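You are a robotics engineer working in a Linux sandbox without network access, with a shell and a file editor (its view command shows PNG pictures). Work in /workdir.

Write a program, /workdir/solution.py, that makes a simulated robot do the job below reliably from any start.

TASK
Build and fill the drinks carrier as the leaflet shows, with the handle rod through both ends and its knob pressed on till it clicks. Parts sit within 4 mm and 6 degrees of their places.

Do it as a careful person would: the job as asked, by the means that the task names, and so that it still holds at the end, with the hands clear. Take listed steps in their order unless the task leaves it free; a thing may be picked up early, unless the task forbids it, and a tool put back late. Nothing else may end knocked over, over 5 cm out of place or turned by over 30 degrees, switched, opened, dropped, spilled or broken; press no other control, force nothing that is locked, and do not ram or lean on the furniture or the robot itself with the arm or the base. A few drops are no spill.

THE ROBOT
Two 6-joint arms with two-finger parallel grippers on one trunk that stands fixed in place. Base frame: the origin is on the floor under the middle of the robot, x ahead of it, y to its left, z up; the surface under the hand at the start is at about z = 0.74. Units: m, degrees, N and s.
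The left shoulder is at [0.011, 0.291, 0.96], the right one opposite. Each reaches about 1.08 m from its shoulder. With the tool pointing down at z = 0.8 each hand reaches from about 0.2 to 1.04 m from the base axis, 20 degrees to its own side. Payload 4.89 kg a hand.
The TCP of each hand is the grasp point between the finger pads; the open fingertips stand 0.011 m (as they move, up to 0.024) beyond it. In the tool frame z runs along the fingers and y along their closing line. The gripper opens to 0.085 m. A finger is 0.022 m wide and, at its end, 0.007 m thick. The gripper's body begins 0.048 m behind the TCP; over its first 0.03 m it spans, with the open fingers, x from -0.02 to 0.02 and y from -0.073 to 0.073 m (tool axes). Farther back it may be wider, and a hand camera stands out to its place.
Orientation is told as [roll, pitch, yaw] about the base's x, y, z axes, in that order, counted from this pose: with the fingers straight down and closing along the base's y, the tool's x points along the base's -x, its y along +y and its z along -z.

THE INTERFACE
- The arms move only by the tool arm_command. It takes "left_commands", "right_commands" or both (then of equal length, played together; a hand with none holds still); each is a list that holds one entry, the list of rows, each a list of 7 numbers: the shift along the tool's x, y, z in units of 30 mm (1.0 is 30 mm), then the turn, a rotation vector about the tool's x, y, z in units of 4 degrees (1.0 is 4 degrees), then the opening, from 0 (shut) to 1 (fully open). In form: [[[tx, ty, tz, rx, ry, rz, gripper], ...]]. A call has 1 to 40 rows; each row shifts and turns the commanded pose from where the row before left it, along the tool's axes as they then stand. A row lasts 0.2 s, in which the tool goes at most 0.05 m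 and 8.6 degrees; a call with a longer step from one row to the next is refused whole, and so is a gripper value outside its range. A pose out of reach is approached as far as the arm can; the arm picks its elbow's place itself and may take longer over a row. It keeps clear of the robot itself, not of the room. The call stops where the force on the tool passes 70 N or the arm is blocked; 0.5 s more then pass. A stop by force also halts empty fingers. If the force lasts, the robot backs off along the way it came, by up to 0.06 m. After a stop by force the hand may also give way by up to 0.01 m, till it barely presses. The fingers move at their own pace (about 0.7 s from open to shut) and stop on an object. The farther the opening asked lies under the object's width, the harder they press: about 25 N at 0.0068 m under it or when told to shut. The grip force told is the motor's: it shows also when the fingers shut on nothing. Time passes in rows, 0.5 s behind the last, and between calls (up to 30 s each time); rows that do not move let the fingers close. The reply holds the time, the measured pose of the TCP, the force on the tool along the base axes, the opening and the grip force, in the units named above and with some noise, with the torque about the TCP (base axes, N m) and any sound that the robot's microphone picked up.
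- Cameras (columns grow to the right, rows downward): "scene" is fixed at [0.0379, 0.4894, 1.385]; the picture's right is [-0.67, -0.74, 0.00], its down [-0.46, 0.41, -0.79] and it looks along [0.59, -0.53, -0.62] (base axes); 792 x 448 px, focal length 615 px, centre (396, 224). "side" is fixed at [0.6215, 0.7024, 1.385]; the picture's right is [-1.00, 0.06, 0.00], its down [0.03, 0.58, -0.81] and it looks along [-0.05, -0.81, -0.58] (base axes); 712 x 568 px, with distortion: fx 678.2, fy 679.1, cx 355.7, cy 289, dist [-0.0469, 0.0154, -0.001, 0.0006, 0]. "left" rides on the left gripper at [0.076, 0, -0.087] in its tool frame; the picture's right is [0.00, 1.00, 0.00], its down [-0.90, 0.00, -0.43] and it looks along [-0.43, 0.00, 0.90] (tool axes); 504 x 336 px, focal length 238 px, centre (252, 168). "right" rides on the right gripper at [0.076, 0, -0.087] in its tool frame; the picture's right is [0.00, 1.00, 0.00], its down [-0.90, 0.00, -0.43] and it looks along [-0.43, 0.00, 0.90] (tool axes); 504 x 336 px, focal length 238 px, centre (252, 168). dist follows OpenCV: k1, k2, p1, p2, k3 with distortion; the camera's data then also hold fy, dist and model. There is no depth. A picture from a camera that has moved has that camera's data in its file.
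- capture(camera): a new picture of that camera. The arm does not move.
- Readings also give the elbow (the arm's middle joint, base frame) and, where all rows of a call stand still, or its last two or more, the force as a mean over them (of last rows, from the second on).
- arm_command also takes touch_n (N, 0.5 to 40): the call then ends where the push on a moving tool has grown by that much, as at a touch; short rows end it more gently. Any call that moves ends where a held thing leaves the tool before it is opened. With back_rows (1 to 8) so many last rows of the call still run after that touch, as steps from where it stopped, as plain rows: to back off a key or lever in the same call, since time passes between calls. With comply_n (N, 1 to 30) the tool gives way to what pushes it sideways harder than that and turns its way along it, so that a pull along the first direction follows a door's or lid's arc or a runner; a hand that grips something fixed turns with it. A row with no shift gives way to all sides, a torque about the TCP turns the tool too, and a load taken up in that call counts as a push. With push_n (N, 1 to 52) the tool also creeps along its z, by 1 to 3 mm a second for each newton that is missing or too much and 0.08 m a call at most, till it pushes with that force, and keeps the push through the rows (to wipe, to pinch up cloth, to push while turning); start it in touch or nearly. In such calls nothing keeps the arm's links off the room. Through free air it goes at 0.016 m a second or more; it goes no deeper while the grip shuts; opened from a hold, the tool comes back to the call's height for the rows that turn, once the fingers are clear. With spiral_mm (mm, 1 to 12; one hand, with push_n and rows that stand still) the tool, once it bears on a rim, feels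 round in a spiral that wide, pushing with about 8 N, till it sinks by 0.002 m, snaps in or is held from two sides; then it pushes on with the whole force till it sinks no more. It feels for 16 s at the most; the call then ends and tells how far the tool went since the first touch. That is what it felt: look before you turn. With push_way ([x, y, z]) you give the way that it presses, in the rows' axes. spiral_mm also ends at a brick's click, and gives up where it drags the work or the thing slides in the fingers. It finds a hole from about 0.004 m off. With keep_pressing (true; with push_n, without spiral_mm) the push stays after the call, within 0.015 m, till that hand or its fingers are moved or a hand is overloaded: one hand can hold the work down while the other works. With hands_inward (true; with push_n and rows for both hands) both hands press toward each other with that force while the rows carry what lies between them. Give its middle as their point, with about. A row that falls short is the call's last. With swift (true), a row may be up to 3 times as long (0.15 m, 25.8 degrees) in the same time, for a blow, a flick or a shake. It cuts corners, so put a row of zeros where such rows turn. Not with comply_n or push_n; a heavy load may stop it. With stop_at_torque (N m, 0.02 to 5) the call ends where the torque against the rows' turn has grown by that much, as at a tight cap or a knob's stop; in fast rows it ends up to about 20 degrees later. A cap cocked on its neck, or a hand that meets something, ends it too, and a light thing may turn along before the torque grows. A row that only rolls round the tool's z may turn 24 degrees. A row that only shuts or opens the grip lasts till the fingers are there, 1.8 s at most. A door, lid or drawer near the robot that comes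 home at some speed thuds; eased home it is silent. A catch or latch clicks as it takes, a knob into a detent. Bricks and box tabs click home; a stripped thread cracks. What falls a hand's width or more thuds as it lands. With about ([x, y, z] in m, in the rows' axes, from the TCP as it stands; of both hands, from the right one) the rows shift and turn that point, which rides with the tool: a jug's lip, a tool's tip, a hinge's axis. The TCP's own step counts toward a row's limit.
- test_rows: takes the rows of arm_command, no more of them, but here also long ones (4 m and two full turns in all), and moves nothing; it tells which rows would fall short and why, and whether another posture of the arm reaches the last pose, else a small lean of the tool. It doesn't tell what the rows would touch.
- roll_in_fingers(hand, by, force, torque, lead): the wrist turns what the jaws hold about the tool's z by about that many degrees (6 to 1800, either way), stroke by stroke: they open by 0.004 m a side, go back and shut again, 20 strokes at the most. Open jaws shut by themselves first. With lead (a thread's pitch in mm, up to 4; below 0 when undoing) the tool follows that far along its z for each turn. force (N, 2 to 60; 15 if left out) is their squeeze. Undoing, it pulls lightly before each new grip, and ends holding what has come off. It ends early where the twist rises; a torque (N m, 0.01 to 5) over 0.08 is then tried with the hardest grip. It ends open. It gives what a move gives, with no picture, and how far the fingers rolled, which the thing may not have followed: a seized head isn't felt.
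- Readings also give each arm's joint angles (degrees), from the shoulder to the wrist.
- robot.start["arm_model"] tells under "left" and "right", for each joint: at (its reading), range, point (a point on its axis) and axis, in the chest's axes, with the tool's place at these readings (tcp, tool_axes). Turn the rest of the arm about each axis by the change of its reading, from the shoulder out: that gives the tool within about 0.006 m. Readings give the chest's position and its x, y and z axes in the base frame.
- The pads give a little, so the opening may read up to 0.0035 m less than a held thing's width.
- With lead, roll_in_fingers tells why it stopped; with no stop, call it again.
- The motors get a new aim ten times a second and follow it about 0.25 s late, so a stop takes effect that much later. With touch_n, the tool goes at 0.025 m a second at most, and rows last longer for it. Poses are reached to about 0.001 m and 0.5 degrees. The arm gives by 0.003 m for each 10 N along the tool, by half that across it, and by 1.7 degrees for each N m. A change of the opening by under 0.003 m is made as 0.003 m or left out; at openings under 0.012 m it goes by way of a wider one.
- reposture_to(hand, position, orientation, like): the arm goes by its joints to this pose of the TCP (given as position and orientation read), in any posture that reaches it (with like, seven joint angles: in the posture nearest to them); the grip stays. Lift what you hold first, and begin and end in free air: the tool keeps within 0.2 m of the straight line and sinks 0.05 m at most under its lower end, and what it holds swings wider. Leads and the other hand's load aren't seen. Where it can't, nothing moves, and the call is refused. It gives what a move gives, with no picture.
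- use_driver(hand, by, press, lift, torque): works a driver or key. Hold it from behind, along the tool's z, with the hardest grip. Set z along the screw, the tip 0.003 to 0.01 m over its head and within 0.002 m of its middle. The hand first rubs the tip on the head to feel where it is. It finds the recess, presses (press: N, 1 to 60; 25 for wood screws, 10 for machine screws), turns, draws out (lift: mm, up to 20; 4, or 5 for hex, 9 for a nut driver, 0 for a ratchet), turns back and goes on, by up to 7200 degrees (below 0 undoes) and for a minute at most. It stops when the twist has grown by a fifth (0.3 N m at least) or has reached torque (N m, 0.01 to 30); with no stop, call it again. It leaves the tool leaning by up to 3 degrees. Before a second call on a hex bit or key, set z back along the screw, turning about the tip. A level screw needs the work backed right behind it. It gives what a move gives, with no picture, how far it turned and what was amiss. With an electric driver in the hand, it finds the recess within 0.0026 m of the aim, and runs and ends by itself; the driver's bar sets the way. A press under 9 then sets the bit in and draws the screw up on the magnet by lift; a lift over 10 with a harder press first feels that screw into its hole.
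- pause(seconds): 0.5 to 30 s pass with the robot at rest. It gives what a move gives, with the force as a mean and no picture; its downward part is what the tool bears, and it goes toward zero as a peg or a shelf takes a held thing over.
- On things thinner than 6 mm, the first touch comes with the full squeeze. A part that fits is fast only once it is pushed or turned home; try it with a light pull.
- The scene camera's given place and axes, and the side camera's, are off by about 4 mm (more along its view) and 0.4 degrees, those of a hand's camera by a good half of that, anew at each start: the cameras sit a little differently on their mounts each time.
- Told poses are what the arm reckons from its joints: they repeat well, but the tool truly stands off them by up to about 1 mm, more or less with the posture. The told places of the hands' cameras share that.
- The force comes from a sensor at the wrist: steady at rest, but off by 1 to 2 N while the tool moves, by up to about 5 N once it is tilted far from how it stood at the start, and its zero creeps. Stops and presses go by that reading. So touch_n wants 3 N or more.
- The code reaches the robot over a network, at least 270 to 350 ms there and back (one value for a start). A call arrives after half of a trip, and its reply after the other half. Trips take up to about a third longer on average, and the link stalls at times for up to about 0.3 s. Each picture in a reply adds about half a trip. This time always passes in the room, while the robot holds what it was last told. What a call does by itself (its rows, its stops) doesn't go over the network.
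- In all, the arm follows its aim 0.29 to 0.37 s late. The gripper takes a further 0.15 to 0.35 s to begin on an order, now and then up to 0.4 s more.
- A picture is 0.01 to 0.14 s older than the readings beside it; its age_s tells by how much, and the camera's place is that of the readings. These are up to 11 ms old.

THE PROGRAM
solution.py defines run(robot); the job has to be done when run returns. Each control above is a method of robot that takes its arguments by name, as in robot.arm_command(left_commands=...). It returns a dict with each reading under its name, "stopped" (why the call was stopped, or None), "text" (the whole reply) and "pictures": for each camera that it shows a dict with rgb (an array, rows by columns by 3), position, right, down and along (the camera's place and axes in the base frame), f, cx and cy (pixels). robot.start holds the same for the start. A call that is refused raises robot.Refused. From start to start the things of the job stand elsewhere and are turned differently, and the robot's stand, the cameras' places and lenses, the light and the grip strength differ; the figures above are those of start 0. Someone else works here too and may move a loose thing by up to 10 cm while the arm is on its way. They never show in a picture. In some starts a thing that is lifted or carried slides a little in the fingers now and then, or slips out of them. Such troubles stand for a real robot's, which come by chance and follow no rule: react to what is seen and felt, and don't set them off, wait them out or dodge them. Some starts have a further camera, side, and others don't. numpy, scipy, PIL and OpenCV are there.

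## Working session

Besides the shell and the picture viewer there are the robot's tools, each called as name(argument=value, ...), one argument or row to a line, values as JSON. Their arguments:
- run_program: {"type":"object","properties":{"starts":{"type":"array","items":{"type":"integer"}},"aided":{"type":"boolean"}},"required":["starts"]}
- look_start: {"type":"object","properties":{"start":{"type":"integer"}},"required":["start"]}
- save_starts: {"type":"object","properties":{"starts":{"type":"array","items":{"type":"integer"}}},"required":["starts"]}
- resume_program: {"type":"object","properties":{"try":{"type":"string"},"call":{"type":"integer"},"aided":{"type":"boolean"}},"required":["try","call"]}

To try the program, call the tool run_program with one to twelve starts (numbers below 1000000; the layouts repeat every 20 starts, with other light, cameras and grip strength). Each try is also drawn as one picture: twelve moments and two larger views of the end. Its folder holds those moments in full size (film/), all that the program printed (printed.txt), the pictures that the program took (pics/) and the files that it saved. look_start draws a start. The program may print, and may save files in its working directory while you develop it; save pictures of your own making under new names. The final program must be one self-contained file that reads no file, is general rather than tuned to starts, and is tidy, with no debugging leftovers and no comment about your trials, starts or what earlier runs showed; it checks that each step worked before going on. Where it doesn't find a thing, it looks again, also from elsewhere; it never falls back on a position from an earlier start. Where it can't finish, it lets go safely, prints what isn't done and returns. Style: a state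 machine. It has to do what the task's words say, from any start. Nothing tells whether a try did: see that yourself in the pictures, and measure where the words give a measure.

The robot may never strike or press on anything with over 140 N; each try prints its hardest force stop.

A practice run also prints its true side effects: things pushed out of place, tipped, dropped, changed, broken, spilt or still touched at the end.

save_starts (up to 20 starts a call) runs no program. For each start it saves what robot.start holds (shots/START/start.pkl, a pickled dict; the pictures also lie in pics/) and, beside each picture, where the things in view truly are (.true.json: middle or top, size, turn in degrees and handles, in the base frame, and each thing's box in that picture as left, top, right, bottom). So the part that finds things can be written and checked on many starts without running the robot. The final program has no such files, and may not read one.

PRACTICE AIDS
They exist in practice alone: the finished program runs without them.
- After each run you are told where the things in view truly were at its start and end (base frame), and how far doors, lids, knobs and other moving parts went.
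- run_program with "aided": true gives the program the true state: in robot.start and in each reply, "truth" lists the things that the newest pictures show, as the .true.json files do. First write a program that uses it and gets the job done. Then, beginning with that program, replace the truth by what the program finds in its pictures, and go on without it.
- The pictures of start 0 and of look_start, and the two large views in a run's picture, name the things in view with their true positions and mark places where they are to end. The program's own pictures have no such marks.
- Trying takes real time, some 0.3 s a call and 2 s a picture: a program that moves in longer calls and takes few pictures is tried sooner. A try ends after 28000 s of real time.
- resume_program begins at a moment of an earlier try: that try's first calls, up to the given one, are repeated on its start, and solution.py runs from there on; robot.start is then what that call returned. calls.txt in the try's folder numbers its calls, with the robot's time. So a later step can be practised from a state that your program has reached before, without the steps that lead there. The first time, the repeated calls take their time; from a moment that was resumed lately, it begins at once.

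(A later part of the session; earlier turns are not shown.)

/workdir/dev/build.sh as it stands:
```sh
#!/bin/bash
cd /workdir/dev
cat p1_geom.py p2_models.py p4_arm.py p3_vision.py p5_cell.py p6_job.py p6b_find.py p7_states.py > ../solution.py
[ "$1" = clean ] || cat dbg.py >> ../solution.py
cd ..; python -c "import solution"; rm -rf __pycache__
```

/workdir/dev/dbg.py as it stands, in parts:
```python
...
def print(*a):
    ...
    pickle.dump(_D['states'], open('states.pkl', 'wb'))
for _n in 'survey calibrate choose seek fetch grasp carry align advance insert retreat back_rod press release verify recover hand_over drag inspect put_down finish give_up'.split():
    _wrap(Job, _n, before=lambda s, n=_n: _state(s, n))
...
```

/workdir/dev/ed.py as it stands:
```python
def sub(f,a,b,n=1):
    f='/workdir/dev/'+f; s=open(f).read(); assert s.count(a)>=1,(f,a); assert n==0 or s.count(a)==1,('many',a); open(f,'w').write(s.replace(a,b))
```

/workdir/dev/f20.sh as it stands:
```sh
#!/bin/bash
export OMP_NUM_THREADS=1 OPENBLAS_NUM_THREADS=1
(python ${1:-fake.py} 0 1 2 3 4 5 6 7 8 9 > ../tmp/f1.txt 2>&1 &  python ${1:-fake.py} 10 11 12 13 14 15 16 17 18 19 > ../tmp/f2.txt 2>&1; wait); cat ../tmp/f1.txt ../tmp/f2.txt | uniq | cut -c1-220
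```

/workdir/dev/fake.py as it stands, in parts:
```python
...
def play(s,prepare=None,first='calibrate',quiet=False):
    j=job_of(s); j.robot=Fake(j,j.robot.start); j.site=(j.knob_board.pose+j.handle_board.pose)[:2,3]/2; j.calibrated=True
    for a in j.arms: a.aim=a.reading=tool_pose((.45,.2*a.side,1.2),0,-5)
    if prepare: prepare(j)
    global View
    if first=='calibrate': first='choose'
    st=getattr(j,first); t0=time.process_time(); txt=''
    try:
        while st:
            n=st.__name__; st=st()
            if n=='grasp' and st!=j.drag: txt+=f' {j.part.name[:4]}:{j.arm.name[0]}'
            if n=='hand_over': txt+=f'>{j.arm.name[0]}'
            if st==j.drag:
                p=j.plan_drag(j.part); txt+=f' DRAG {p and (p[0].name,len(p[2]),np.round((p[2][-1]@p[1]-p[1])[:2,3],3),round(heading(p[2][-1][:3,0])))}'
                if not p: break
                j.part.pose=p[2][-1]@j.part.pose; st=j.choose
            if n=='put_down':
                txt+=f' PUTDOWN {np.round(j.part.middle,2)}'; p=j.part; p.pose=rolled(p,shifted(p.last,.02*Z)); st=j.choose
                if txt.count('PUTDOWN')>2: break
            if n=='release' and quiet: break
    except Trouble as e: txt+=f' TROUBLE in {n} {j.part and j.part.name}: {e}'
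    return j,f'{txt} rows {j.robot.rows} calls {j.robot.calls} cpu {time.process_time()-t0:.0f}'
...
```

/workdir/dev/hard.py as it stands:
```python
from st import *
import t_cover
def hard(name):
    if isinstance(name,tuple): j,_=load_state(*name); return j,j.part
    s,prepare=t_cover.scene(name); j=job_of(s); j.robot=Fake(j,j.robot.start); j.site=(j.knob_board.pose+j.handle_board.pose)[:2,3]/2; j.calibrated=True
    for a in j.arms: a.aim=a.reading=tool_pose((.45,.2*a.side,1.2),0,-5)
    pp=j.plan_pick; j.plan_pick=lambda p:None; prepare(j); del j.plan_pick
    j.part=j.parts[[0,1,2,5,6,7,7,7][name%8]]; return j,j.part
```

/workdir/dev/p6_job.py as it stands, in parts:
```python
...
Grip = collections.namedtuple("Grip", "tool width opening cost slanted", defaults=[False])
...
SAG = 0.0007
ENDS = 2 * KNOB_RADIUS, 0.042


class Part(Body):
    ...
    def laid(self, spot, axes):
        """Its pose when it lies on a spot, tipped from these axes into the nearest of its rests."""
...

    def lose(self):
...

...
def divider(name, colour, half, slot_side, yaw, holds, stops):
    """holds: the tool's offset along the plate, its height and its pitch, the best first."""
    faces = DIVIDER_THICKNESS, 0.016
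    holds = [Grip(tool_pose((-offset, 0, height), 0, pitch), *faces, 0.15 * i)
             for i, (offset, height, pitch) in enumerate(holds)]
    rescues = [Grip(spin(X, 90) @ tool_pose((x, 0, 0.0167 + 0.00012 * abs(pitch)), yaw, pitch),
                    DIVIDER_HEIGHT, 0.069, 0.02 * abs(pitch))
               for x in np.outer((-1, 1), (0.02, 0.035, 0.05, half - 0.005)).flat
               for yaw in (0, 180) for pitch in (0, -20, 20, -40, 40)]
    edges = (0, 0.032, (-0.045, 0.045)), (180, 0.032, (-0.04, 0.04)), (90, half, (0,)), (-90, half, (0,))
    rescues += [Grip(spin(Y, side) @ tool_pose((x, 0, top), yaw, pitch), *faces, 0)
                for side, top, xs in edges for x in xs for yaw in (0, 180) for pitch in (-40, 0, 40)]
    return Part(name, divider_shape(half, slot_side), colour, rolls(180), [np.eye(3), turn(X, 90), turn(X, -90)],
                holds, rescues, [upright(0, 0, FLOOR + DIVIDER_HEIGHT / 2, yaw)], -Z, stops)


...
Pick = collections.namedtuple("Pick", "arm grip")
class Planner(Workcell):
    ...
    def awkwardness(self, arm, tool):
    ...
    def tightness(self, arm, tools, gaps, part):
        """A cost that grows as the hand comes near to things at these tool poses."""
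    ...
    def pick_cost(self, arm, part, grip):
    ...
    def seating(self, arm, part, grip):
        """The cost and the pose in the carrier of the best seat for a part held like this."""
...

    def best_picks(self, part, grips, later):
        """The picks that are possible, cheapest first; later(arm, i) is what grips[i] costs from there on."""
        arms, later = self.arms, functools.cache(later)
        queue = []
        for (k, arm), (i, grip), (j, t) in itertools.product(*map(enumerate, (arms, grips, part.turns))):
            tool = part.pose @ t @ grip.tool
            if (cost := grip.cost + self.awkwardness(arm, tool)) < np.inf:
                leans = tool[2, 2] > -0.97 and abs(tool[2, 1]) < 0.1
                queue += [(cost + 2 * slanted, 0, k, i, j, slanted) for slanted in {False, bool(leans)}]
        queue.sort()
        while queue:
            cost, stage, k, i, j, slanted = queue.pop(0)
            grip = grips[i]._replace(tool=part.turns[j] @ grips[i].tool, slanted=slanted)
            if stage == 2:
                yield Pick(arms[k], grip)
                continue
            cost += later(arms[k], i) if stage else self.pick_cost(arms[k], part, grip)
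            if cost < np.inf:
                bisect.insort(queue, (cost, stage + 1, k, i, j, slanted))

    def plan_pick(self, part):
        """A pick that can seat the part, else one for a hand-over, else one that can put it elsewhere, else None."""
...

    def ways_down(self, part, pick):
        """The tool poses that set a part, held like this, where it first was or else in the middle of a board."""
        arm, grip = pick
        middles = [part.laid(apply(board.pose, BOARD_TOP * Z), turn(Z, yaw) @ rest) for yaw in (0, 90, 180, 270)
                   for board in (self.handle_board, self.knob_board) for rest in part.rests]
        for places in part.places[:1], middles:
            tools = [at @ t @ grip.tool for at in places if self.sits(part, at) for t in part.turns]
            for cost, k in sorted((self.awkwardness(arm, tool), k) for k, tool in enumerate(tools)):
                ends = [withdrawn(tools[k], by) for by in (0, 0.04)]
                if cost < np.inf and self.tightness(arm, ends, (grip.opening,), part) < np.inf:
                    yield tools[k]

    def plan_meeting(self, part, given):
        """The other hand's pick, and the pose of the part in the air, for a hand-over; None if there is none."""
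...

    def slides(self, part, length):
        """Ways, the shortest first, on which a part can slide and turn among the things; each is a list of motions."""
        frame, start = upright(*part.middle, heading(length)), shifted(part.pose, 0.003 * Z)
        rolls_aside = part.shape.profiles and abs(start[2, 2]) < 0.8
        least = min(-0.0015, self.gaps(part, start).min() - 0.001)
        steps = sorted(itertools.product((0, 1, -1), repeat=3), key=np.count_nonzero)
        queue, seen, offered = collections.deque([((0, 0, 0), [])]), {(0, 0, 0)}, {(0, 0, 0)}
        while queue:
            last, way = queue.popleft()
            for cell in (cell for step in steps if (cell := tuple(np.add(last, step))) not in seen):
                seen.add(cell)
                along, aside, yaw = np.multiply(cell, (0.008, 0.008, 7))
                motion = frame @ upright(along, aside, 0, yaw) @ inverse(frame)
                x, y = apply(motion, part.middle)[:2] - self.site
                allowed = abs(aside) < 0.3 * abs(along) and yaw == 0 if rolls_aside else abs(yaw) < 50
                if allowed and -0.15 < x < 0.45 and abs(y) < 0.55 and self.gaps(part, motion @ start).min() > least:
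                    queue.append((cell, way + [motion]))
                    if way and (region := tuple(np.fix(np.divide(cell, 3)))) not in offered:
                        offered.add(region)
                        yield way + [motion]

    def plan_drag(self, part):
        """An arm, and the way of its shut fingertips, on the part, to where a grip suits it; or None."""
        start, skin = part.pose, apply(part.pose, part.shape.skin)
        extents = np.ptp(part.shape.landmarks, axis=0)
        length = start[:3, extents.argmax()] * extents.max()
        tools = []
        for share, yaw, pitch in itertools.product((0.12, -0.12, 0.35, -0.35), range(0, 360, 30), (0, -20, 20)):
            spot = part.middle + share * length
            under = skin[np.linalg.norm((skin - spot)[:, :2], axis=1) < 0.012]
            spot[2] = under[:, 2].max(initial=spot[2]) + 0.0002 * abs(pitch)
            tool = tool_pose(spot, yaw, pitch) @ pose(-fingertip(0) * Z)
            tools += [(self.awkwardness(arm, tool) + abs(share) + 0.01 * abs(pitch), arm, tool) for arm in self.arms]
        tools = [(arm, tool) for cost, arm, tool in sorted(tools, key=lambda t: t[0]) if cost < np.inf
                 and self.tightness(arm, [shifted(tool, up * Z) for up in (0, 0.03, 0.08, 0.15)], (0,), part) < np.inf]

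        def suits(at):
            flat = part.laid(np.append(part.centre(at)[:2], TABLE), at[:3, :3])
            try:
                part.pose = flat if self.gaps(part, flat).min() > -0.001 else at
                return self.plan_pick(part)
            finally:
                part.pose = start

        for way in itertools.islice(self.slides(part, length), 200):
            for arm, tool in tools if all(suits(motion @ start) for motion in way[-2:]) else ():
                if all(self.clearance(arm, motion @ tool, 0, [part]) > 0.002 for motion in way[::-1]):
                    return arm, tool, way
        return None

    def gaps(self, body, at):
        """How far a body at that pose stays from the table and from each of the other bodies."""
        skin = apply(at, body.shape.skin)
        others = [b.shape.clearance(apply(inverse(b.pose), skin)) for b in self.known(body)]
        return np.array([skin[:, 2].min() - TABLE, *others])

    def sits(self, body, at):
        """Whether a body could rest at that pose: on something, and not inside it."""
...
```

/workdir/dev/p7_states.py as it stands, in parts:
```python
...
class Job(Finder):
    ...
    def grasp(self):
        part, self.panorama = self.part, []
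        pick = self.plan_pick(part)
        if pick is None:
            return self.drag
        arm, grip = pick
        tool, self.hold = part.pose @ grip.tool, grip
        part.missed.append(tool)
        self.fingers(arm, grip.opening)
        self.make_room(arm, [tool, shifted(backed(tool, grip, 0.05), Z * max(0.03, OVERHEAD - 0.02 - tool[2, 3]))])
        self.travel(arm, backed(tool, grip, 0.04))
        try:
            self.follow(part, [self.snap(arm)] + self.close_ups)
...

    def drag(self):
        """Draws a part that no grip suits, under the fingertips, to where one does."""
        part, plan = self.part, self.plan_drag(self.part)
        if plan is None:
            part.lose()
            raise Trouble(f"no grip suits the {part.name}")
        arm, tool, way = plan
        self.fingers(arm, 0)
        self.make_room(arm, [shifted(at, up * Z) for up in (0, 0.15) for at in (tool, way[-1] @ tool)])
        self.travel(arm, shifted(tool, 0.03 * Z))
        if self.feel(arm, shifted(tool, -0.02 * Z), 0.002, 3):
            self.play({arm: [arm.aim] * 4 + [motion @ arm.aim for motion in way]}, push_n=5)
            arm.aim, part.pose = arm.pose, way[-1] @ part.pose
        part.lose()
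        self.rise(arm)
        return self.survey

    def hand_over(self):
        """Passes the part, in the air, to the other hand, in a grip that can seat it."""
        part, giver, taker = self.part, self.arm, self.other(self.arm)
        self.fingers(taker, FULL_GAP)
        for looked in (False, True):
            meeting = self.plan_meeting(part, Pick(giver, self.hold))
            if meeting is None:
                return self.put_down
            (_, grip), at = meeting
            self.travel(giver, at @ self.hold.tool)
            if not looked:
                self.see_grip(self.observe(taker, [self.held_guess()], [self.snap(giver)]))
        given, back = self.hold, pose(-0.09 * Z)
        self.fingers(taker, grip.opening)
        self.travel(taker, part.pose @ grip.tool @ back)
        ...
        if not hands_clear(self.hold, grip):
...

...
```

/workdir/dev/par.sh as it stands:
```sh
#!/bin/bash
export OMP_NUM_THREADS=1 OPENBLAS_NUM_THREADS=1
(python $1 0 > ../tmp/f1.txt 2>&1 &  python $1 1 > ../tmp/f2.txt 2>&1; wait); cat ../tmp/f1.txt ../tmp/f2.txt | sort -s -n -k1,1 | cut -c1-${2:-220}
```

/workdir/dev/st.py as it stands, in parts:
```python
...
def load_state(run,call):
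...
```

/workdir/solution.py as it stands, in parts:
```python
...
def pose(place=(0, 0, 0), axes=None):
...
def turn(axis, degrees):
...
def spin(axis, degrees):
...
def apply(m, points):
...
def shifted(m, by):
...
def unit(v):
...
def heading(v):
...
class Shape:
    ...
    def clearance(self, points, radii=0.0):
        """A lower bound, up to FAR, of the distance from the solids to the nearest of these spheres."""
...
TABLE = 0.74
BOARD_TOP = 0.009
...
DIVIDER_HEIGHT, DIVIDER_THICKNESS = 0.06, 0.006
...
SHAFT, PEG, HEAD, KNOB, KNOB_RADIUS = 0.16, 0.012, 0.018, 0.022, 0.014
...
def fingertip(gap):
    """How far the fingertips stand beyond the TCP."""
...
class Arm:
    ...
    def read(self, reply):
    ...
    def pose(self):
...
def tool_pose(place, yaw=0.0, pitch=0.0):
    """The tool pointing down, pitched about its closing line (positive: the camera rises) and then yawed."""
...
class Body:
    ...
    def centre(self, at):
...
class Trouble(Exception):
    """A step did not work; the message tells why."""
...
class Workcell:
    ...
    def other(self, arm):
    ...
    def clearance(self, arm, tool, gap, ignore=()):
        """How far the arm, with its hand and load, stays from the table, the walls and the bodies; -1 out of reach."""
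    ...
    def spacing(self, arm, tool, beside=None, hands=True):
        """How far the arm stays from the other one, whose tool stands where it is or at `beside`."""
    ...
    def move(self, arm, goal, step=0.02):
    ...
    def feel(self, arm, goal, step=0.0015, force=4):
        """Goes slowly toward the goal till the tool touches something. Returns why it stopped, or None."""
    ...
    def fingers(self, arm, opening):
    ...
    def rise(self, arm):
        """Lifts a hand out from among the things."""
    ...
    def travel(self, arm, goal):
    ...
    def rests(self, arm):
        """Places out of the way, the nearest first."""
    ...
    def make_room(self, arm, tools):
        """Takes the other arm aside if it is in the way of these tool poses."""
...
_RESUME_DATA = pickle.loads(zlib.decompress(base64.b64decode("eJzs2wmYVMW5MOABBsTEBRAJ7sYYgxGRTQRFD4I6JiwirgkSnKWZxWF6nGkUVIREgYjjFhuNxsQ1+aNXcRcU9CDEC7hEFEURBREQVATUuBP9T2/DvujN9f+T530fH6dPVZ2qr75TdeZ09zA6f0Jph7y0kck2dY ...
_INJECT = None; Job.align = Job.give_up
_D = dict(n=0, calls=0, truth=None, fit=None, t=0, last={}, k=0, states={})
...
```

```bash
cd /workdir/dev; python - <<'EOF'
from ed import sub
s=open('p6_job.py').read()
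a=s.index('    def slides(self, part, length):'); b=s.index('    def gaps(')
s=s[:a]+'''    def plan_push(self, part):
        """An arm, a tool pose with shut fingertips behind the part, and a shift to where a grip suits it; or None."""
        start, raised = part.pose, shifted(part.pose, 0.003 * Z)
        ahead = unit(start[:3, np.ptp(part.shape.landmarks, axis=0).argmax()] * [1, 1, 0] + 1e-6 * X)
        rolls_aside = part.shape.profiles and abs(start[2, 2]) < 0.8
        least = min(-0.001, self.gaps(part, raised).min() - 0.001)
        for distance, angle, aside in itertools.product((0.025, 0.045, 0.07, 0.1, 0.14, 0.19),
                                                        (0, 180) if rolls_aside else (0, 180, 90, -90), (0, -15, 15)):
            steps = np.outer(np.arange(0.01, distance + 0.016, 0.01), turn(Z, angle + aside) @ ahead)
            x, y = (part.middle + steps[-1])[:2] - self.site
            if not (-0.17 < x < 0.45 and abs(y) < 0.55) \\
                    or any(self.gaps(part, shifted(raised, step)).min() < least for step in steps):
                continue
            flat = part.laid(np.append((part.middle + steps[-2])[:2], TABLE), start[:3, :3])
            try:
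                part.pose = flat if self.gaps(part, flat).min() > -0.001 else shifted(start, steps[-2])
                suited = self.plan_pick(part)
            finally:
                part.pose = start
            for arm, tool in self.pushers(part, unit(steps[0])) if suited else ():
                if all(self.clearance(arm, shifted(tool, step), 0, [part]) > 0.001 for step in steps[::-1]):
                    return arm, tool, steps[-1] + 0.005 * unit(steps[0])
        return None

    def pushers(self, part, way):
        """The arms and tool poses that can set shut fingertips low behind a part, to push it that way."""
        skin, options = apply(part.pose, part.shape.skin), []
        lane = skin[np.abs((skin - part.middle) @ np.cross(Z, way)) < 0.011]
        rear = lane[lane @ way < (lane @ way).min() + 0.004]
        spot = part.middle + way * ((rear[0] - part.middle) @ way - 0.018)
        for spot[2], yaw, pitch in itertools.product(np.arange(TABLE + 0.002, rear[:, 2].max() - 0.002, 0.0045)[:5],
                                                     (0, 90, 180, 270), (0, -15, 15, -30, 30)):
            tool = tool_pose(spot + 0.011 * abs(np.sin(np.radians(pitch))) * Z, heading(way) + yaw, pitch)
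            options += [(self.awkwardness(arm, tool) + 0.01 * abs(pitch), arm, tool) for arm in self.arms]
        for cost, arm, tool in sorted(options, key=lambda option: option[0]):
            tools = [shifted(tool, up * Z) @ pose(-fingertip(0) * Z) for up in (0, 0.02, 0.04, 0.08, 0.15)]
            if cost < np.inf and self.tightness(arm, tools, (0,), None) < np.inf:
                yield arm, tools[0]

'''+s[b:]
open('p6_job.py','w').write(s)
sub('p6_job.py','''        """The tool poses that set a part, held like this, where it first was or else in the middle of a board."""
        arm, grip = pick
        middles = [part.laid(apply(board.pose, BOARD_TOP * Z), turn(Z, yaw) @ rest) for yaw in (0, 90, 180, 270)
                   for board in (self.handle_board, self.knob_board) for rest in part.rests]
        for places in part.places[:1], middles:
''','''        """The tool poses that set a part, held like this, where it first was, else on a board, else beside one."""
        arm, grip = pick
        middles = [apply(board.pose, BOARD_TOP * Z) for board in (self.handle_board, self.knob_board)]
        besides = [np.append(self.site + offset, TABLE) for offset in ((0.27, -0.22), (0, 0.47))]
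        others = [[part.laid(spot, turn(Z, yaw) @ rest) for spot in spots for rest in part.rests for yaw in QUARTERS]
                  for spots in (middles, besides)]
        for places in part.places[:1], *others:
''')
sub('p6_job.py','''(0, 90, 180, 270), (0, -15, 15, -30, 30)):''','''QUARTERS, (0, -15, 15, -30, 30)):''')
sub('p6_job.py','''(0, 180) if rolls_aside else (0, 180, 90, -90), (0, -15, 15)):''','''(0, 180) if rolls_aside else QUARTERS, (0, -15, 15)):''')
sub('p6_job.py','''ENDS = 2 * KNOB_RADIUS, 0.042
''','''ENDS = 2 * KNOB_RADIUS, 0.042
QUARTERS = 0, 90, 180, 270
''')
sub('p6_job.py','''    rescues = [Grip(spin(X, 90) @ tool_pose((x, 0, 0.0167 + 0.00012 * abs(pitch)), yaw, pitch),
                    DIVIDER_HEIGHT, 0.069, 0.02 * abs(pitch))
               for x in''','''    rescues = [Grip(spin(X, 90 + roll) @ tool_pose((x, 0, height + 0.00012 * abs(pitch)), yaw, pitch),
                    width, 0.069, 0.02 * abs(pitch) + 0.1 * abs(roll))
               for roll, height, width in ((0, 0.0167, DIVIDER_HEIGHT), (-22, 0.007, 0.0585), (22, 0.007, 0.0585))
               for x in''')
s=open('p7_states.py').read()
a=s.index('    def drag(self):'); b=s.index('    def hand_over(')
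s=s[:a]+'''    def push(self):
        """Pushes a part that no grip suits to where one does."""
        part, plan = self.part, self.plan_push(self.part)
        if plan is None:
            part.lose()
            raise Trouble(f"no grip suits the {part.name}")
        arm, tool, shift = plan
        self.fingers(arm, 0)
        self.make_room(arm, [shifted(tool, up * Z + k * shift) for up in (0, 0.15) for k in (0, 1)])
        self.travel(arm, shifted(tool, 0.04 * Z))
        if not self.feel(arm, tool, 0.002):
            self.feel(arm, shifted(tool, shift), 0.004, 7)
            part.pose = shifted(part.pose, (arm.pose - tool)[:3, 3])
            self.move(arm, shifted(arm.pose, -0.003 * unit(shift)))
        part.lose()
        self.rise(arm)
        return self.survey

'''+s[b:]
s=s.replace('return self.drag','return self.push')
open('p7_states.py','w').write(s)
for f in ('fake.py','dbg.py'):
    s=open(f).read().replace('j.drag','j.push').replace('plan_drag','plan_push').replace('hand_over drag','hand_over push')
    s=s.replace("len(p[2]),np.round((p[2][-1]@p[1]-p[1])[:2,3],3),round(heading(p[2][-1][:3,0]))","np.round(p[2][:2],3)").replace("j.part.pose=p[2][-1]@j.part.pose; st","q=j.part; at=shifted(q.pose,p[2]-.015*unit(p[2])); fl=q.laid(np.append(q.centre(at)[:2],TABLE),at[:3,:3]); q.pose=fl if j.gaps(q,fl).min()>-.001 else at; st")
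    open(f,'w').write(s)
EOF
./build.sh clean; awk 'length>120' ../solution.py
cat > t_x.py <<'EOF'
from hard import *
for name in [[('023_start134',155),18,57],[58,74,81]][int(sys.argv[1])]:
    j0,part=hard(name)
    import fake; fake.job_of=lambda s:j0
    j,txt=play(0,None,'choose',True); print(name,part.name,txt,flush=True)
if sys.argv[1]=='1':
    j,st=load_state('024_start134',216); print(st,j.part.places[0],j.sits(j.part,j.part.places[0]))
    for t in j.ways_down(j.part,Pick(j.arm,j.hold)): print(t[:3,3])
    for t in j.part.turns:
        tool=j.part.places[0]@t@j.hold.tool; print(j.awkwardness(j.arm,tool),j.clearance(j.arm,tool,.016,[j.part]),[j.spacing(j.arm,tool,r) for r in j.rests(j.other(j.arm))])
EOF
./par.sh t_x.py
```

```text
('023_start134', 155) long divider  long:l>r rows 399 calls 34 cpu 11
align [[ 0.001 -1.     0.     0.595]
 [ 1.     0.001  0.     0.359]
 [ 0.     0.     1.     0.779]
 [ 0.     0.     0.     1.   ]] True
[ 0.72  -0.112  0.805]
[ 0.72  -0.112  0.805]
[ 0.756 -0.148  0.805]
[ 0.756 -0.148  0.805]
[ 0.756 -0.076  0.805]
[ 0.756 -0.076  0.805]
0.5409208154628085 -1.0 [0.06, 0.06, 0.06, 0.06]
0.6260322487629558 -0.002557493207440198 [0.06, 0.06, 0.06, 0.06]
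18 zobo bottle  DRAG None rows 27 calls 2 cpu 5
57 long divider  DRAG None rows 28 calls 2 cpu 34
58 zobo bottle  DRAG ('left', array([0.026, 0.037])) zobo:l>r rows 327 calls 33 cpu 15
74 zobo bottle  DRAG ('left', array([0.045, 0.001])) zobo:l>r rows 334 calls 34 cpu 14
81 long divider  DRAG None rows 31 calls 2 cpu 19
```

```bash
cd /workdir/dev; python - <<'EOF'
from ed import sub
sub('p6_job.py','0.0045)[:5],','0.0045),')
EOF
cat > t_x.py <<'EOF'
from hard import *
for name in [[18],[('022_start133',577)]][int(sys.argv[1])]:
    j0,part=hard(name); j0.site=(j0.knob_board.pose+j0.handle_board.pose)[:2,3]/2
    import fake; fake.job_of=lambda s:j0
    j,txt=play(0,None,'choose',True); print(name,part.name,txt,flush=True)
EOF
./par.sh t_x.py; python resume.py 023_start134 155; rm -f ../log.txt; sed -i "s/^_INJECT = None/_INJECT = None; Job.verify = Job.give_up/" ../solution.py
```

```text
('022_start133', 577) end knob  end :r>r PUTDOWN [ 0.56 -0.19  0.74] end :l>r rows 544 calls 52 cpu 141
18 zobo bottle  DRAG ('left', array([-0.032, -0.032])) zobo:l>r rows 330 calls 34 cpu 15
grasp
```

resume_program(
  try="023_start134",
  call=155,
  aided=true,
)

```text
start 134: the program ran to its end; ended at 565 s after 57 calls; force stops 0; side effects: none; picture: runs/025_start134/film.png
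truly, at the start (base frame, m): drinks carrier middle [0.485, 0.132, 0.824], turned -95.0 degrees; short divider middle [0.596, -0.169, 0.779], turned -105.0 degrees; long divider middle [0.595, 0.36, 0.779], turned -90.0 degrees; zobo bottle middle [0.478, 0.431, 0.81], turned 113.0 degrees; zobo bottle middle [0.533, 0.353, 0.81], turned 77.0 degrees; kunu bottle middle [0.478, -0.118, 0.81], turned -50.0 degrees; kunu bottle middle [0.494, -0.22, 0.81], turned 78.0 degrees; handle rod middle [0.384, 0.361, 0.771], turned 0.0 degrees; end knob middle [0.399, -0.085, 0.771], turned -15.0 degrees; handle board middle [0.485, 0.36, 0.754], turned -90.0 degrees; knob board middle [0.49, -0.141, 0.753], turned -105.0 degrees; carrier leaflet middle [0.764, 0.298, 0.873], turned -94.0 degrees
truly, at the end (base frame, m): drinks carrier middle [0.483, 0.128, 0.824], turned -95.0 degrees; short divider middle [0.483, 0.128, 0.778], turned 175.0 degrees; long divider middle [0.483, 0.127, 0.778], turned 85.0 degrees; zobo bottle middle [0.478, 0.431, 0.81], turned 113.0 degrees; zobo bottle middle [0.533, 0.353, 0.81], turned 77.0 degrees; kunu bottle middle [0.478, -0.118, 0.81], turned -50.0 degrees; kunu bottle middle [0.494, -0.22, 0.81], turned 78.0 degrees; handle rod middle [0.384, 0.361, 0.771], turned 0.0 degrees; end knob middle [0.399, -0.085, 0.771], turned -15.0 degrees; handle board middle [0.485, 0.36, 0.754], turned -90.0 degrees; knob board middle [0.49, -0.141, 0.753], turned -105.0 degrees
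Not done: zobo bottle not built in; zobo bottle not built in; kunu bottle not built in; kunu bottle not built in; handle rod not built in; end knob not built in.
```

```bash
cd /workdir/runs; cut -c1-170 025_start134/log.txt | head -40; cd ../dev; python resume.py 022_start133 577; rm -f ../log.txt
```

```text
[0 0s]       truth zobo bottle [0.533, 0.353, 0.81] yaw 77.0 tilt 0
[0 0s]       truth kunu bottle [0.494, -0.22, 0.81] yaw 78.0 tilt 0
[155 0s] GRASP long divider  cpu 0
[155 0s]   plan left grasp [-35.   -6.5  -2.6] [  3.6  -3.1   0.  -41.7] room 0.6
[158 433s]   fit#0 long divider v[0] 0.78/163 moved [ 0.7 -0.5 -1.1] [-0.3  0.1  0.1] err [-0.2 -0.6 -0.6] tilt 116.5/116
[162 441s]   feel left off [ 0.2  0.4 -0.3] [-0.1  0.2  0.2] 
[164 446s]       truth drinks carrier [0.483, 0.13, 0.824] yaw -95.0 tilt 0
[164 446s]       truth short divider [0.483, 0.13, 0.778] yaw 175.0 tilt 0
[164 446s]       truth long divider [0.6, 0.208, 0.796] yaw -41.0 tilt 117
[164 446s] CARRY long divider left cpu 4
[164 446s] HAND_OVER long divider  cpu 4
[165 451s]       truth long divider [0.58, 0.001, 1.04] yaw -9.0 tilt 60
[167 451s]   fit#1 long divider v[1, 2] 0.75/280 moved [0.6 0.3 1.4] [ 0.  -0.  -0.1] err [ 0.7 -1.6 -0.3] tilt 60.2/60
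[172 460s]   fit#2 long divider v[3, 4] 0.77/268 moved [-0.2  0.2  0.3] [ 0.  -0.1 -0.1] err [ 0.5 -1.2 -0.4] tilt 60.2/60
[176 470s]   feel right off [-0.4  0.4 -0. ] [-0.1 -0.2 -0.3] 
[179 476s] CARRY long divider right cpu 5
[181 487s]       truth long divider [0.485, 0.132, 0.962] yaw 105.0 tilt 1
[181 487s] ALIGN long divider 0 cpu 5
[189 504s]   fit#3 carrier v[5, 6, 7] 0.86/1023 moved [-2.1 -2.1  0.1] [-0.  -0.  -0.3] err [-0.5 -0.4  0.6] tilt 0.0/0
[189 504s]   fit#4 long divider v[5, 6, 7] 0.80/406 moved [-0.4  0.1 -0.3] [-0.1  0.9  0.1] err [-0.1 -0.2  0.9] tilt 0.8/1
[189 504s]   look [-1.4  2.9 -0.2] [ 0.  -0.8  0.1] joint [ 0.1  0.  -0.1] [-0.  -0.  -0.1]
[190 507s]       truth long divider [0.483, 0.13, 0.962] yaw 105.0 tilt 0
[193 516s]       truth long divider [0.482, 0.13, 0.853] yaw 105.0 tilt 0
[193 516s]   feel right off [ 0.1  0.5 -1.5] [ 0.1 -0.2 -0.1] 
[193 516s] ALIGN long divider 1 cpu 8
[200 528s]   fit#5 carrier v[8, 9, 10] 0.86/979 moved [ 0.4 -0.2 -0.1] [ 0.   0.  -0.1] err [-0.1 -0.6  0.4] tilt 0.0/0
[200 528s]   fit#6 long divider v[8, 9, 10] 0.76/316 moved [-0.2  0.2 -0.1] [-0.   0.3  0. ] err [-0.2 -0.1  0.6] tilt 0.1/0
[200 528s]   look [-0.5 -0.8  0.9] [0.1 0.1 0.3] joint [ 0.2 -0.1 -0.7] [-0.   0.1 -0.1]
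[203 534s]       truth long divider [0.484, 0.13, 0.852] yaw 105.0 tilt 0
[204 537s]       truth long divider [0.483, 0.13, 0.847] yaw 85.0 tilt 0
[204 537s]   feel right off [-0.2 -0.2  0.5] [-0.1 -0.1  0. ] 
[204 537s] ALIGN long divider 2 cpu 10
[207 541s] INSERT long divider  cpu 11
[208 549s]       truth drinks carrier [0.483, 0.128, 0.824] yaw -95.0 tilt 0
[208 549s]       truth short divider [0.483, 0.128, 0.778] yaw 175.0 tilt 0
[208 549s]       truth long divider [0.483, 0.127, 0.778] yaw 85.0 tilt 0
[208 549s]   move right {'touch_n': 4} F [0.1, 0.7, 1.0] gap 0.006 stopped in row 37 (right hand): the force on the tool changed by as much as was asked
[208 549s]   feel right off [ 4.3 -0.3 -5.2] [0.2 0.3 0.1] stopped
[208 549s] RELEASE long divider  cpu 11
[210 554s] VERIFY long divider  cpu 11
grasp
```

resume_program(
  try="022_start133",
  call=577,
  aided=true,
)

```text
start 133: the program ran to its end; ended at 1783 s after 117 calls; force stops 0; side effects: none; picture: runs/026_start133/film.png
truly, at the start (base frame, m): drinks carrier middle [0.568, 0.066, 0.824], turned 98.0 degrees; short divider middle [0.67, -0.188, 0.779], turned -88.0 degrees; long divider middle [0.648, 0.302, 0.779], turned -92.0 degrees; zobo bottle middle [0.523, 0.394, 0.81], turned 177.0 degrees; zobo bottle middle [0.502, 0.27, 0.81], turned -158.0 degrees; kunu bottle middle [0.555, -0.161, 0.81], turned -154.0 degrees; kunu bottle middle [0.512, -0.247, 0.81], turned -60.0 degrees; handle rod middle [0.437, 0.309, 0.771], turned -2.0 degrees; end knob middle [0.456, -0.166, 0.771], turned 3.0 degrees; handle board middle [0.538, 0.305, 0.754], turned -92.0 degrees; carrier leaflet middle [0.891, 0.255, 0.873], turned -95.0 degrees; knob board middle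 [0.56, -0.192, 0.753], turned -88.0 degrees
truly, at the end (base frame, m): drinks carrier middle [0.568, 0.065, 0.824], turned 98.0 degrees; short divider middle [0.568, 0.065, 0.778], turned -172.0 degrees; long divider middle [0.568, 0.064, 0.778], turned -82.0 degrees; zobo bottle middle [0.607, 0.031, 0.809], turned 70.0 degrees; zobo bottle middle [0.53, 0.096, 0.809], turned 124.0 degrees; kunu bottle middle [0.597, 0.108, 0.809], turned -60.0 degrees; kunu bottle middle [0.541, 0.025, 0.809], turned 35.0 degrees; handle rod middle [0.568, 0.067, 0.889], turned -172.0 degrees; end knob middle [0.581, -0.026, 0.889], turned 8.0 degrees
The carrier is built and filled.
```

```bash
cd /workdir/runs; grep -v "fit#\|cand#" 026_start133/log.txt | cut -c1-170 | head -40; grep -n "GRASP zobo\|truth zobo" 023_start111/log.txt | head -8;  cd ../dev; python resume.py 023_start104 78 push; rm -f ../log.txt; sed -i "s/^_INJECT = None/_INJECT = None; Job.fetch = Job.give_up/" ../solution.py
```

```text
[0 0s]       truth zobo bottle [0.53, 0.096, 0.809] yaw 124.0 tilt 0
[0 0s]       truth kunu bottle [0.541, 0.025, 0.809] yaw 35.0 tilt 0
[577 0s] GRASP end knob  cpu 1
[577 0s]   plan right grasp [5.7 3.3 7. ] [19.7 -7.2  0.  71.7] room 4.6
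[584 1447s]   feel right off [-0.2  0.6  0. ] [-0.1  0.1  0.2] 
[586 1452s]       truth end knob [0.508, -0.037, 0.791] yaw 68.0 tilt 180
[586 1452s] CARRY end knob right cpu 23
[586 1452s] HAND_OVER end knob  cpu 23
[586 1452s] PUT_DOWN end knob  cpu 23
[587 1459s]       truth end knob [0.559, -0.191, 0.799] yaw 11.0 tilt 179
[588 1464s]       truth end knob [0.559, -0.191, 0.76] yaw 11.0 tilt 179
[588 1464s]   move right {'touch_n': 4} F [-0.1, 0.2, 2.6] gap 0.028 stopped in row 23 (right hand): the force on the tool changed by as much as was asked
[588 1464s]   feel right off [ -6.5   0.6 -19.9] [ 0.2  0.2 -0.1] stopped
[590 1469s] SURVEY end knob  cpu 23
[599 1483s] SEEK end knob  cpu 24
[614 1528s] INSPECT end knob  cpu 45
[620 1549s]   measure handle rod 0.7
[620 1549s] FETCH end knob  cpu 46
[620 1549s]   plan left grasp [0. 0. 7.] [  0.6  -0.2   0.  -35.4] room 7.1
[628 1603s] GRASP end knob  cpu 103
[628 1603s]   plan left grasp [0. 0. 7.] [ -0.9   0.3   0.  -35.3] room 7.1
[633 1647s]   feel left off [-0.4  0.3 -0.3] [-0.1 -0.1 -0.1] 
[635 1651s]       truth end knob [0.559, -0.191, 0.801] yaw 11.0 tilt 178
[635 1651s] CARRY end knob left cpu 155
[635 1651s] HAND_OVER end knob  cpu 155
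[636 1657s]       truth end knob [0.58, -0.006, 1.032] yaw 41.0 tilt 134
[650 1682s]   feel right off [-0.2  0.3 -0.5] [ 0.2  0.3 -0.3] 
[653 1688s] CARRY end knob right cpu 158
[655 1696s]       truth end knob [0.585, -0.053, 0.888] yaw 7.0 tilt 89
[655 1696s] ALIGN end knob 0 cpu 158
[660 1704s]   look [ 0.9 -1.1 -0.5] [ 1.6  1.8 -0.3] joint [-0.1 -0.4  0.3] [0. 0. 0.]
[661 1706s]       truth end knob [0.585, -0.053, 0.889] yaw 9.0 tilt 91
[664 1711s]       truth end knob [0.581, -0.032, 0.889] yaw 9.0 tilt 91
[664 1711s]   feel right off [ 0.2  0.2 -0.3] [-0.2 -0.  -0.3] 
[664 1711s] ALIGN end knob 1 cpu 160
[667 1715s] BACK_ROD end knob  cpu 160
[673 1734s]   feel left off [-0.2 -0.5  0.7] [ 0.1  0.5 -0.2] 
[673 1734s] PRESS end knob  cpu 160
[674 1737s]       truth end knob [0.582, -0.027, 0.889] yaw 9.0 tilt 91
[674 1737s]   move right {'touch_n': 4} F [-0.9, -0.1, 2.4] gap 0.028 stopped in row 6 (right hand): the force on the tool changed by as much as was asked
1:[0 0s]       truth zobo bottle [0.439, 0.335, 0.81] yaw 79.0 tilt 0
80:[133 306s] GRASP zobo bottle  cpu 61
84:[141 322s]       truth zobo bottle [0.438, 0.336, 0.85] yaw 79.0 tilt 0
86:[142 326s]       truth zobo bottle [0.53, 0.172, 0.993] yaw 89.0 tilt 0
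91:[147 332s]       truth zobo bottle [0.528, 0.172, 0.994] yaw 89.0 tilt 1
92:[148 339s]       truth zobo bottle [0.529, 0.171, 0.889] yaw 89.0 tilt 1
98:[152 343s]       truth zobo bottle [0.531, 0.173, 0.889] yaw 89.0 tilt 0
99:[154 349s]       truth zobo bottle [0.53, 0.171, 0.821] yaw 89.0 tilt 0
grasp
```

resume_program(
  try="023_start104",
  call=78,
  aided=true,
)

```text
start 104: the program ran to its end; ended at 321 s after 33 calls; force stops 0; side effects: none; picture: runs/027_start104/film.png
truly, at the start (base frame, m): drinks carrier middle [0.569, 0.092, 0.824], turned 22.0 degrees; short divider middle [0.635, -0.133, 0.779], turned -87.0 degrees; long divider middle [0.649, 0.361, 0.779], turned -91.0 degrees; zobo bottle middle [0.568, 0.432, 0.81], turned 50.0 degrees; zobo bottle middle [0.548, 0.315, 0.81], turned -91.0 degrees; kunu bottle middle [0.487, -0.108, 0.81], turned -110.0 degrees; kunu bottle middle [0.571, -0.206, 0.81], turned -67.0 degrees; handle rod middle [0.438, 0.367, 0.771], turned -1.0 degrees; end knob middle [0.422, -0.114, 0.771], turned 3.0 degrees; knob board middle [0.525, -0.139, 0.753], turned -87.0 degrees; handle board middle [0.539, 0.364, 0.754], turned -91.0 degrees; carrier leaflet middle [0.85, 0.287, 0.873], turned -92.0 degrees
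truly, at the end (base frame, m): drinks carrier middle [0.569, 0.092, 0.824], turned 22.0 degrees; short divider middle [0.738, -0.231, 0.743], turned 123.0 degrees; long divider middle [0.649, 0.361, 0.779], turned -91.0 degrees; zobo bottle middle [0.568, 0.432, 0.81], turned 50.0 degrees; zobo bottle middle [0.548, 0.315, 0.81], turned -91.0 degrees; kunu bottle middle [0.487, -0.108, 0.81], turned -110.0 degrees; kunu bottle middle [0.571, -0.206, 0.81], turned -67.0 degrees; handle rod middle [0.438, 0.367, 0.771], turned -1.0 degrees; end knob middle [0.422, -0.114, 0.771], turned 3.0 degrees
Not done: short divider not built in; long divider not built in; zobo bottle not built in; zobo bottle not built in; kunu bottle not built in; kunu bottle not built in; handle rod not built in; end knob not built in.
```

```bash
cd /workdir/runs; grep "PUSH\|feel\|truth" 027_start104/log.txt | cut -c1-170 | head; grep -n "GRASP zobo\|truth zobo" 023_start111/log.txt | sed -n 9,22p
```

```text
[0 0s]       truth zobo bottle [0.548, 0.315, 0.81] yaw -91.0 tilt 0
[0 0s]       truth kunu bottle [0.571, -0.206, 0.81] yaw -67.0 tilt 0
[78 0s] PUSH short divider  cpu 0
[81 231s]   feel right off [-1.1  1.2  0. ] [-0.2  0.  -0.2] 
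[82 235s]       truth short divider [0.738, -0.231, 0.743] yaw 123.0 tilt 90
[82 235s]   feel right off [-0.5  0.8  1. ] [-0.2  0.  -0.2] 
105:[158 353s]       truth zobo bottle [0.53, 0.173, 0.82] yaw 89.0 tilt 0
107:[160 356s]       truth zobo bottle [0.531, 0.172, 0.809] yaw 89.0 tilt 0
118:[170 378s] GRASP zobo bottle  cpu 72
122:[179 399s]       truth zobo bottle [0.481, 0.446, 0.85] yaw -34.0 tilt 0
125:[181 403s]       truth zobo bottle [0.444, 0.518, 0.767] yaw 41.0 tilt 98
137:[212 492s] GRASP zobo bottle  cpu 109
141:[220 513s]       truth zobo bottle [0.444, 0.518, 0.807] yaw 41.0 tilt 99
144:[221 523s]       truth zobo bottle [0.425, -0.044, 1.081] yaw 141.0 tilt 46
146:[225 528s]       truth zobo bottle [0.428, -0.043, 1.083] yaw 141.0 tilt 46
150:[238 557s]       truth zobo bottle [0.515, 0.074, 0.993] yaw 160.0 tilt 1
155:[246 571s]       truth zobo bottle [0.515, 0.072, 0.994] yaw 160.0 tilt 1
156:[248 578s]       truth zobo bottle [0.514, 0.073, 0.887] yaw 160.0 tilt 1
162:[254 587s]       truth zobo bottle [0.516, 0.073, 0.888] yaw 160.0 tilt 1
163:[256 593s]       truth zobo bottle [0.515, 0.073, 0.82] yaw 160.0 tilt 1
```

```bash
cd /workdir/dev; python resume.py 023_start111 212 push; rm -f ../log.txt; sed -i "s/^_INJECT = None/_INJECT = None; Job.fetch = Job.give_up/" ../solution.py
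```

```text
grasp
```

resume_program(
  try="023_start111",
  call=212,
  aided=true,
)

```text
start 111: the program ran to its end; ended at 594 s after 34 calls; force stops 0; side effects: none; picture: runs/028_start111/film.png
truly, at the start (base frame, m): drinks carrier middle [0.523, 0.123, 0.824], turned 39.0 degrees; short divider middle [0.595, -0.14, 0.779], turned -90.0 degrees; long divider middle [0.591, 0.36, 0.779], turned -91.0 degrees; zobo bottle middle [0.481, 0.447, 0.81], turned -34.0 degrees; zobo bottle middle [0.439, 0.335, 0.81], turned 79.0 degrees; kunu bottle middle [0.509, -0.131, 0.81], turned 76.0 degrees; kunu bottle middle [0.454, -0.217, 0.81], turned 27.0 degrees; handle rod middle [0.38, 0.366, 0.771], turned -1.0 degrees; end knob middle [0.383, -0.11, 0.771], turned 0.0 degrees; knob board middle [0.485, -0.14, 0.753], turned -90.0 degrees; carrier leaflet middle [0.792, 0.283, 0.873], turned -92.0 degrees; handle board middle [0.481, 0.362, 0.754], turned -91.0 degrees
truly, at the end (base frame, m): drinks carrier middle [0.523, 0.123, 0.824], turned 39.0 degrees; short divider middle [0.523, 0.122, 0.778], turned -51.0 degrees; long divider middle [0.523, 0.122, 0.778], turned 39.0 degrees; zobo bottle middle [0.428, 0.557, 0.765], turned 30.0 degrees; zobo bottle middle [0.53, 0.172, 0.809], turned 89.0 degrees; kunu bottle middle [0.509, -0.131, 0.81], turned 76.0 degrees; kunu bottle middle [0.454, -0.217, 0.81], turned 27.0 degrees; handle rod middle [0.38, 0.366, 0.771], turned -1.0 degrees; end knob middle [0.383, -0.11, 0.771], turned 0.0 degrees; handle board middle [0.481, 0.362, 0.754], turned -91.0 degrees; knob board middle [0.485, -0.14, 0.753], turned -90.0 degrees
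Not done: zobo bottle not built in; kunu bottle not built in; kunu bottle not built in; handle rod not built in; end knob not built in.
```

```bash
cd /workdir/runs; cut -c1-170 028_start111/log.txt | head -20
```

```text
[0 0s]       truth zobo bottle [0.53, 0.172, 0.809] yaw 89.0 tilt 0
[0 0s]       truth kunu bottle [0.454, -0.217, 0.81] yaw 27.0 tilt 0
[212 0s] PUSH zobo bottle  cpu 1
[212 0s]   plan left grasp [-2.  0. 50.] [ -0.   -0.    0.  118.1] room 10.3
[215 505s]   feel left off [0.2 0.1 0.1] [-0.3  0.1 -0.2] 
[216 508s]       truth zobo bottle [0.428, 0.557, 0.765] yaw 30.0 tilt 90
[216 508s]   feel left off [ 0.1  0.5 -0.7] [-0.3  0.1 -0.2] 
[218 513s] SURVEY zobo bottle  cpu 2
[227 527s]   fit#0 handle rod v[0, 1, 2, 3] 0.62/428 moved [ 0.1  0.1 -0. ] [-0.   0.   0.1] err [-1.1 -0.3 -0. ] tilt 90.0/90
[227 527s] SEEK zobo bottle  cpu 5
[237 554s]   cand#1 zobo bottle v[0, 1, 2, 3, 4, 5, 6] 0.77/746 moved [ 0.  0. -0.] [0. 0. 0.] err [-0.5  0.6 -0.2] tilt 91.0/90
[243 575s]   cand#2 zobo bottle v[7, 8, 4, 5, 6] 0.80/744 moved [0. 0. 0.] [0. 0. 0.] err [-0.4  1.  -0.1] tilt 89.6/90
[243 575s] FETCH zobo bottle  cpu 27
[244 586s] FINISH zobo bottle  cpu 27
[246 594s] PRINT Not done: zobo bottle not built in; kunu bottle not built in; kunu bottle not built in; handle rod not built in; end knob not built in.
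```

```bash
cd /workdir/dev; ./build.sh clean; grep -n -i "drag" ../solution.py; awk 'length>120' ../solution.py; python ../tmp/unused.py; (./f20.sh > ../tmp/out_f20b.txt; ./par.sh t_cover.py > ../tmp/out_cover2.txt; ./par.sh t_rescue.py > ../tmp/out_rescue2.txt; echo done)
```

```text
[]
set()
Still running in the background as job /tmp/bash_jobs.1000/877733c24d82 (pid 11242).
```

```bash
cd /workdir/tmp; diff <(sed 's/ cpu.*//' out_f20.txt) <(sed 's/ cpu.*//' out_f20b.txt); grep -c "built and" out_f20b.txt; cat out_cover2.txt | grep "DRAG\|TROUBLE\|PUTDOWN\|Error\|slanted"; tail -n 2 f1.txt f2.txt
```

```text
20
==> f1.txt <==
69 end knob L1 up-1 rel[-0.158  0.148  0.02 ] gap60  end :l>r 65
70 end knob L12 up-1 rel[ 0.074 -0.087  0.011] gap0  end :l>l PUTDOWN [0.47 0.36 0.74] end :l>r 39

==> f2.txt <==
94 end knob L0 up1 rel[0.022 0.088 0.011] gap2  end :r>r PUTDOWN [ 0.6  -0.34  0.74] end :r>l 31
95 end knob L8 up0 rel[-0.094 -0.078  0.014] gap1  end :r 9
```

```bash
cd /workdir/tmp; cat out_cover2.txt | grep "DRAG\|TROUBLE\|PUTDOWN\|Error\|slanted"; grep -c . out_cover2.txt; awk '{print $NF}' out_cover2.txt | sort -n | tail -8 | xargs; tail -n 2 f1.txt f2.txt
```

```text
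0

==> f1.txt <==
85 end knob L14 up1 rel[ 0.163 -0.098  0.02 ] gap60  end :l>r 43
86 end knob L19 up-1 rel[-0.142  0.09   0.02 ] gap49  end :l>r 82

==> f2.txt <==
94 end knob L0 up1 rel[0.022 0.088 0.011] gap2  end :r>r PUTDOWN [ 0.6  -0.34  0.74] end :r>l 31
95 end knob L8 up0 rel[-0.094 -0.078  0.014] gap1  end :r 9
```

```bash
kill -- -$(cat /tmp/bash_jobs.1000/877733c24d82/pid); cd /workdir/tmp; cat f1.txt f2.txt | sort -n > out_cover2.txt; grep "DRAG\|TROUBLE\|PUTDOWN\|Error\|slanted" out_cover2.txt; wc -l out_cover2.txt; cd ../dev; python - <<'EOF'
from ed import sub
s=open('p6_job.py').read()
a=s.index('    def best_picks('); b=s.index('    def ways_down(')
s=s[:a]+'''    def best_pick(self, part, grips, later):
        """The cheapest pick with one of these grips, or None; later(pick) is what it costs from there on."""
        arms, queue = self.arms, []
        sequel = functools.cache(lambda k, i: later(Pick(arms[k], grips[i])))
        for (k, arm), (i, grip), (j, t) in itertools.product(*map(enumerate, (arms, grips, part.turns))):
            tool = part.pose @ t @ grip.tool
            if (cost := grip.cost + self.awkwardness(arm, tool)) < np.inf:
                leans = tool[2, 2] > -0.97 and abs(tool[2, 1]) < 0.1
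                queue += [(cost + 2 * slanted, 0, k, i, j, slanted) for slanted in {False, bool(leans)}]
        queue.sort()
        while queue:
            cost, stage, k, i, j, slanted = queue.pop(0)
            grip = grips[i]._replace(tool=part.turns[j] @ grips[i].tool, slanted=slanted)
            if stage == 2:
                return Pick(arms[k], grip)
            cost += sequel(k, i) if stage else self.pick_cost(arms[k], part, grip)
            if cost < np.inf:
                bisect.insort(queue, (cost, stage + 1, k, i, j, slanted))
        return None

    def plan_pick(self, part):
        """A pick that can seat the part, else one for a hand-over, else one that can put it elsewhere, else None."""
        grips = part.holds + part.rescues
        return (self.best_pick(part, part.holds, lambda pick: self.seating(pick.arm, part, pick.grip)[0])
                or self.best_pick(part, grips, lambda pick: 0 if self.plan_meeting(part, pick) else np.inf)
                or self.best_pick(part, grips, lambda pick: next((0 for _ in self.ways_down(part, pick)), np.inf)))

'''+s[b:]
open('p6_job.py','w').write(s)
EOF
./build.sh clean; awk 'length>120' ../solution.py; python ../tmp/unused.py; ./par.sh t_cover.py > ../tmp/out_cover3.txt
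```

```text
7 end knob L18 up-1 rel[ 0.006 -0.087  0.011] gap1  end :r>r PUTDOWN [ 0.41 -0.34  0.74] end :l>r 132
18 zobo bottle L17 up0 rel[-0.031  0.166  0.035] gap36  DRAG ('left', array([-0.032, -0.032])) zobo:l>r 18
23 end knob L0 up1 rel[-0.016  0.088  0.011] gap1  end :r>r PUTDOWN [ 0.6  -0.34  0.74] end :r>l 26
29 end knob L18 up1 rel[ 0.13  -0.269  0.02 ] gap60  end :r>r PUTDOWN [ 0.41 -0.34  0.74] end :l>r 179
31 end knob L10 up0 rel[-0.012 -0.088  0.014] gap2  end :l>l PUTDOWN [0.54 0.26 0.74] end :l>r 17
57 long divider L1 up0 rel[ 0.132 -0.049  0.003] gap22  DRAG None 42
58 zobo bottle L10 up0 rel[-0.154  0.141  0.035] gap36  DRAG ('left', array([0.026, 0.037])) zobo:l>r 19
70 end knob L12 up-1 rel[ 0.074 -0.087  0.011] gap0  end :l>l PUTDOWN [0.47 0.36 0.74] end :l>r 39
71 end knob L19 up-1 rel[-0.029  0.088  0.011] gap2  end :r>r PUTDOWN [ 0.54 -0.34  0.74] end :r>r PUTDOWN [ 0.54 -0.34  0.74] end :r>r PUTDOWN [ 0.54 -0.34  0.74] 500
74 zobo bottle L3 up0 rel[ 0.094 -0.115  0.035] gap12  DRAG ('left', array([ 0.044, -0.011])) zobo:l>r 13
78 end knob L14 up-1 rel[ 0.072 -0.087  0.011] gap0  end :l>l PUTDOWN [0.49 0.36 0.74] end :l>r 40
81 long divider L1 up0 rel[ 0.086 -0.114  0.003] gap4  DRAG None 23
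94 end knob L0 up1 rel[0.022 0.088 0.011] gap2  end :r>r PUTDOWN [ 0.6  -0.34  0.74] end :r>l 31
108 out_cover2.txt
[]
set()
Still running in the background as job /tmp/bash_jobs.1000/252c09b814a4 (pid 12517).
```

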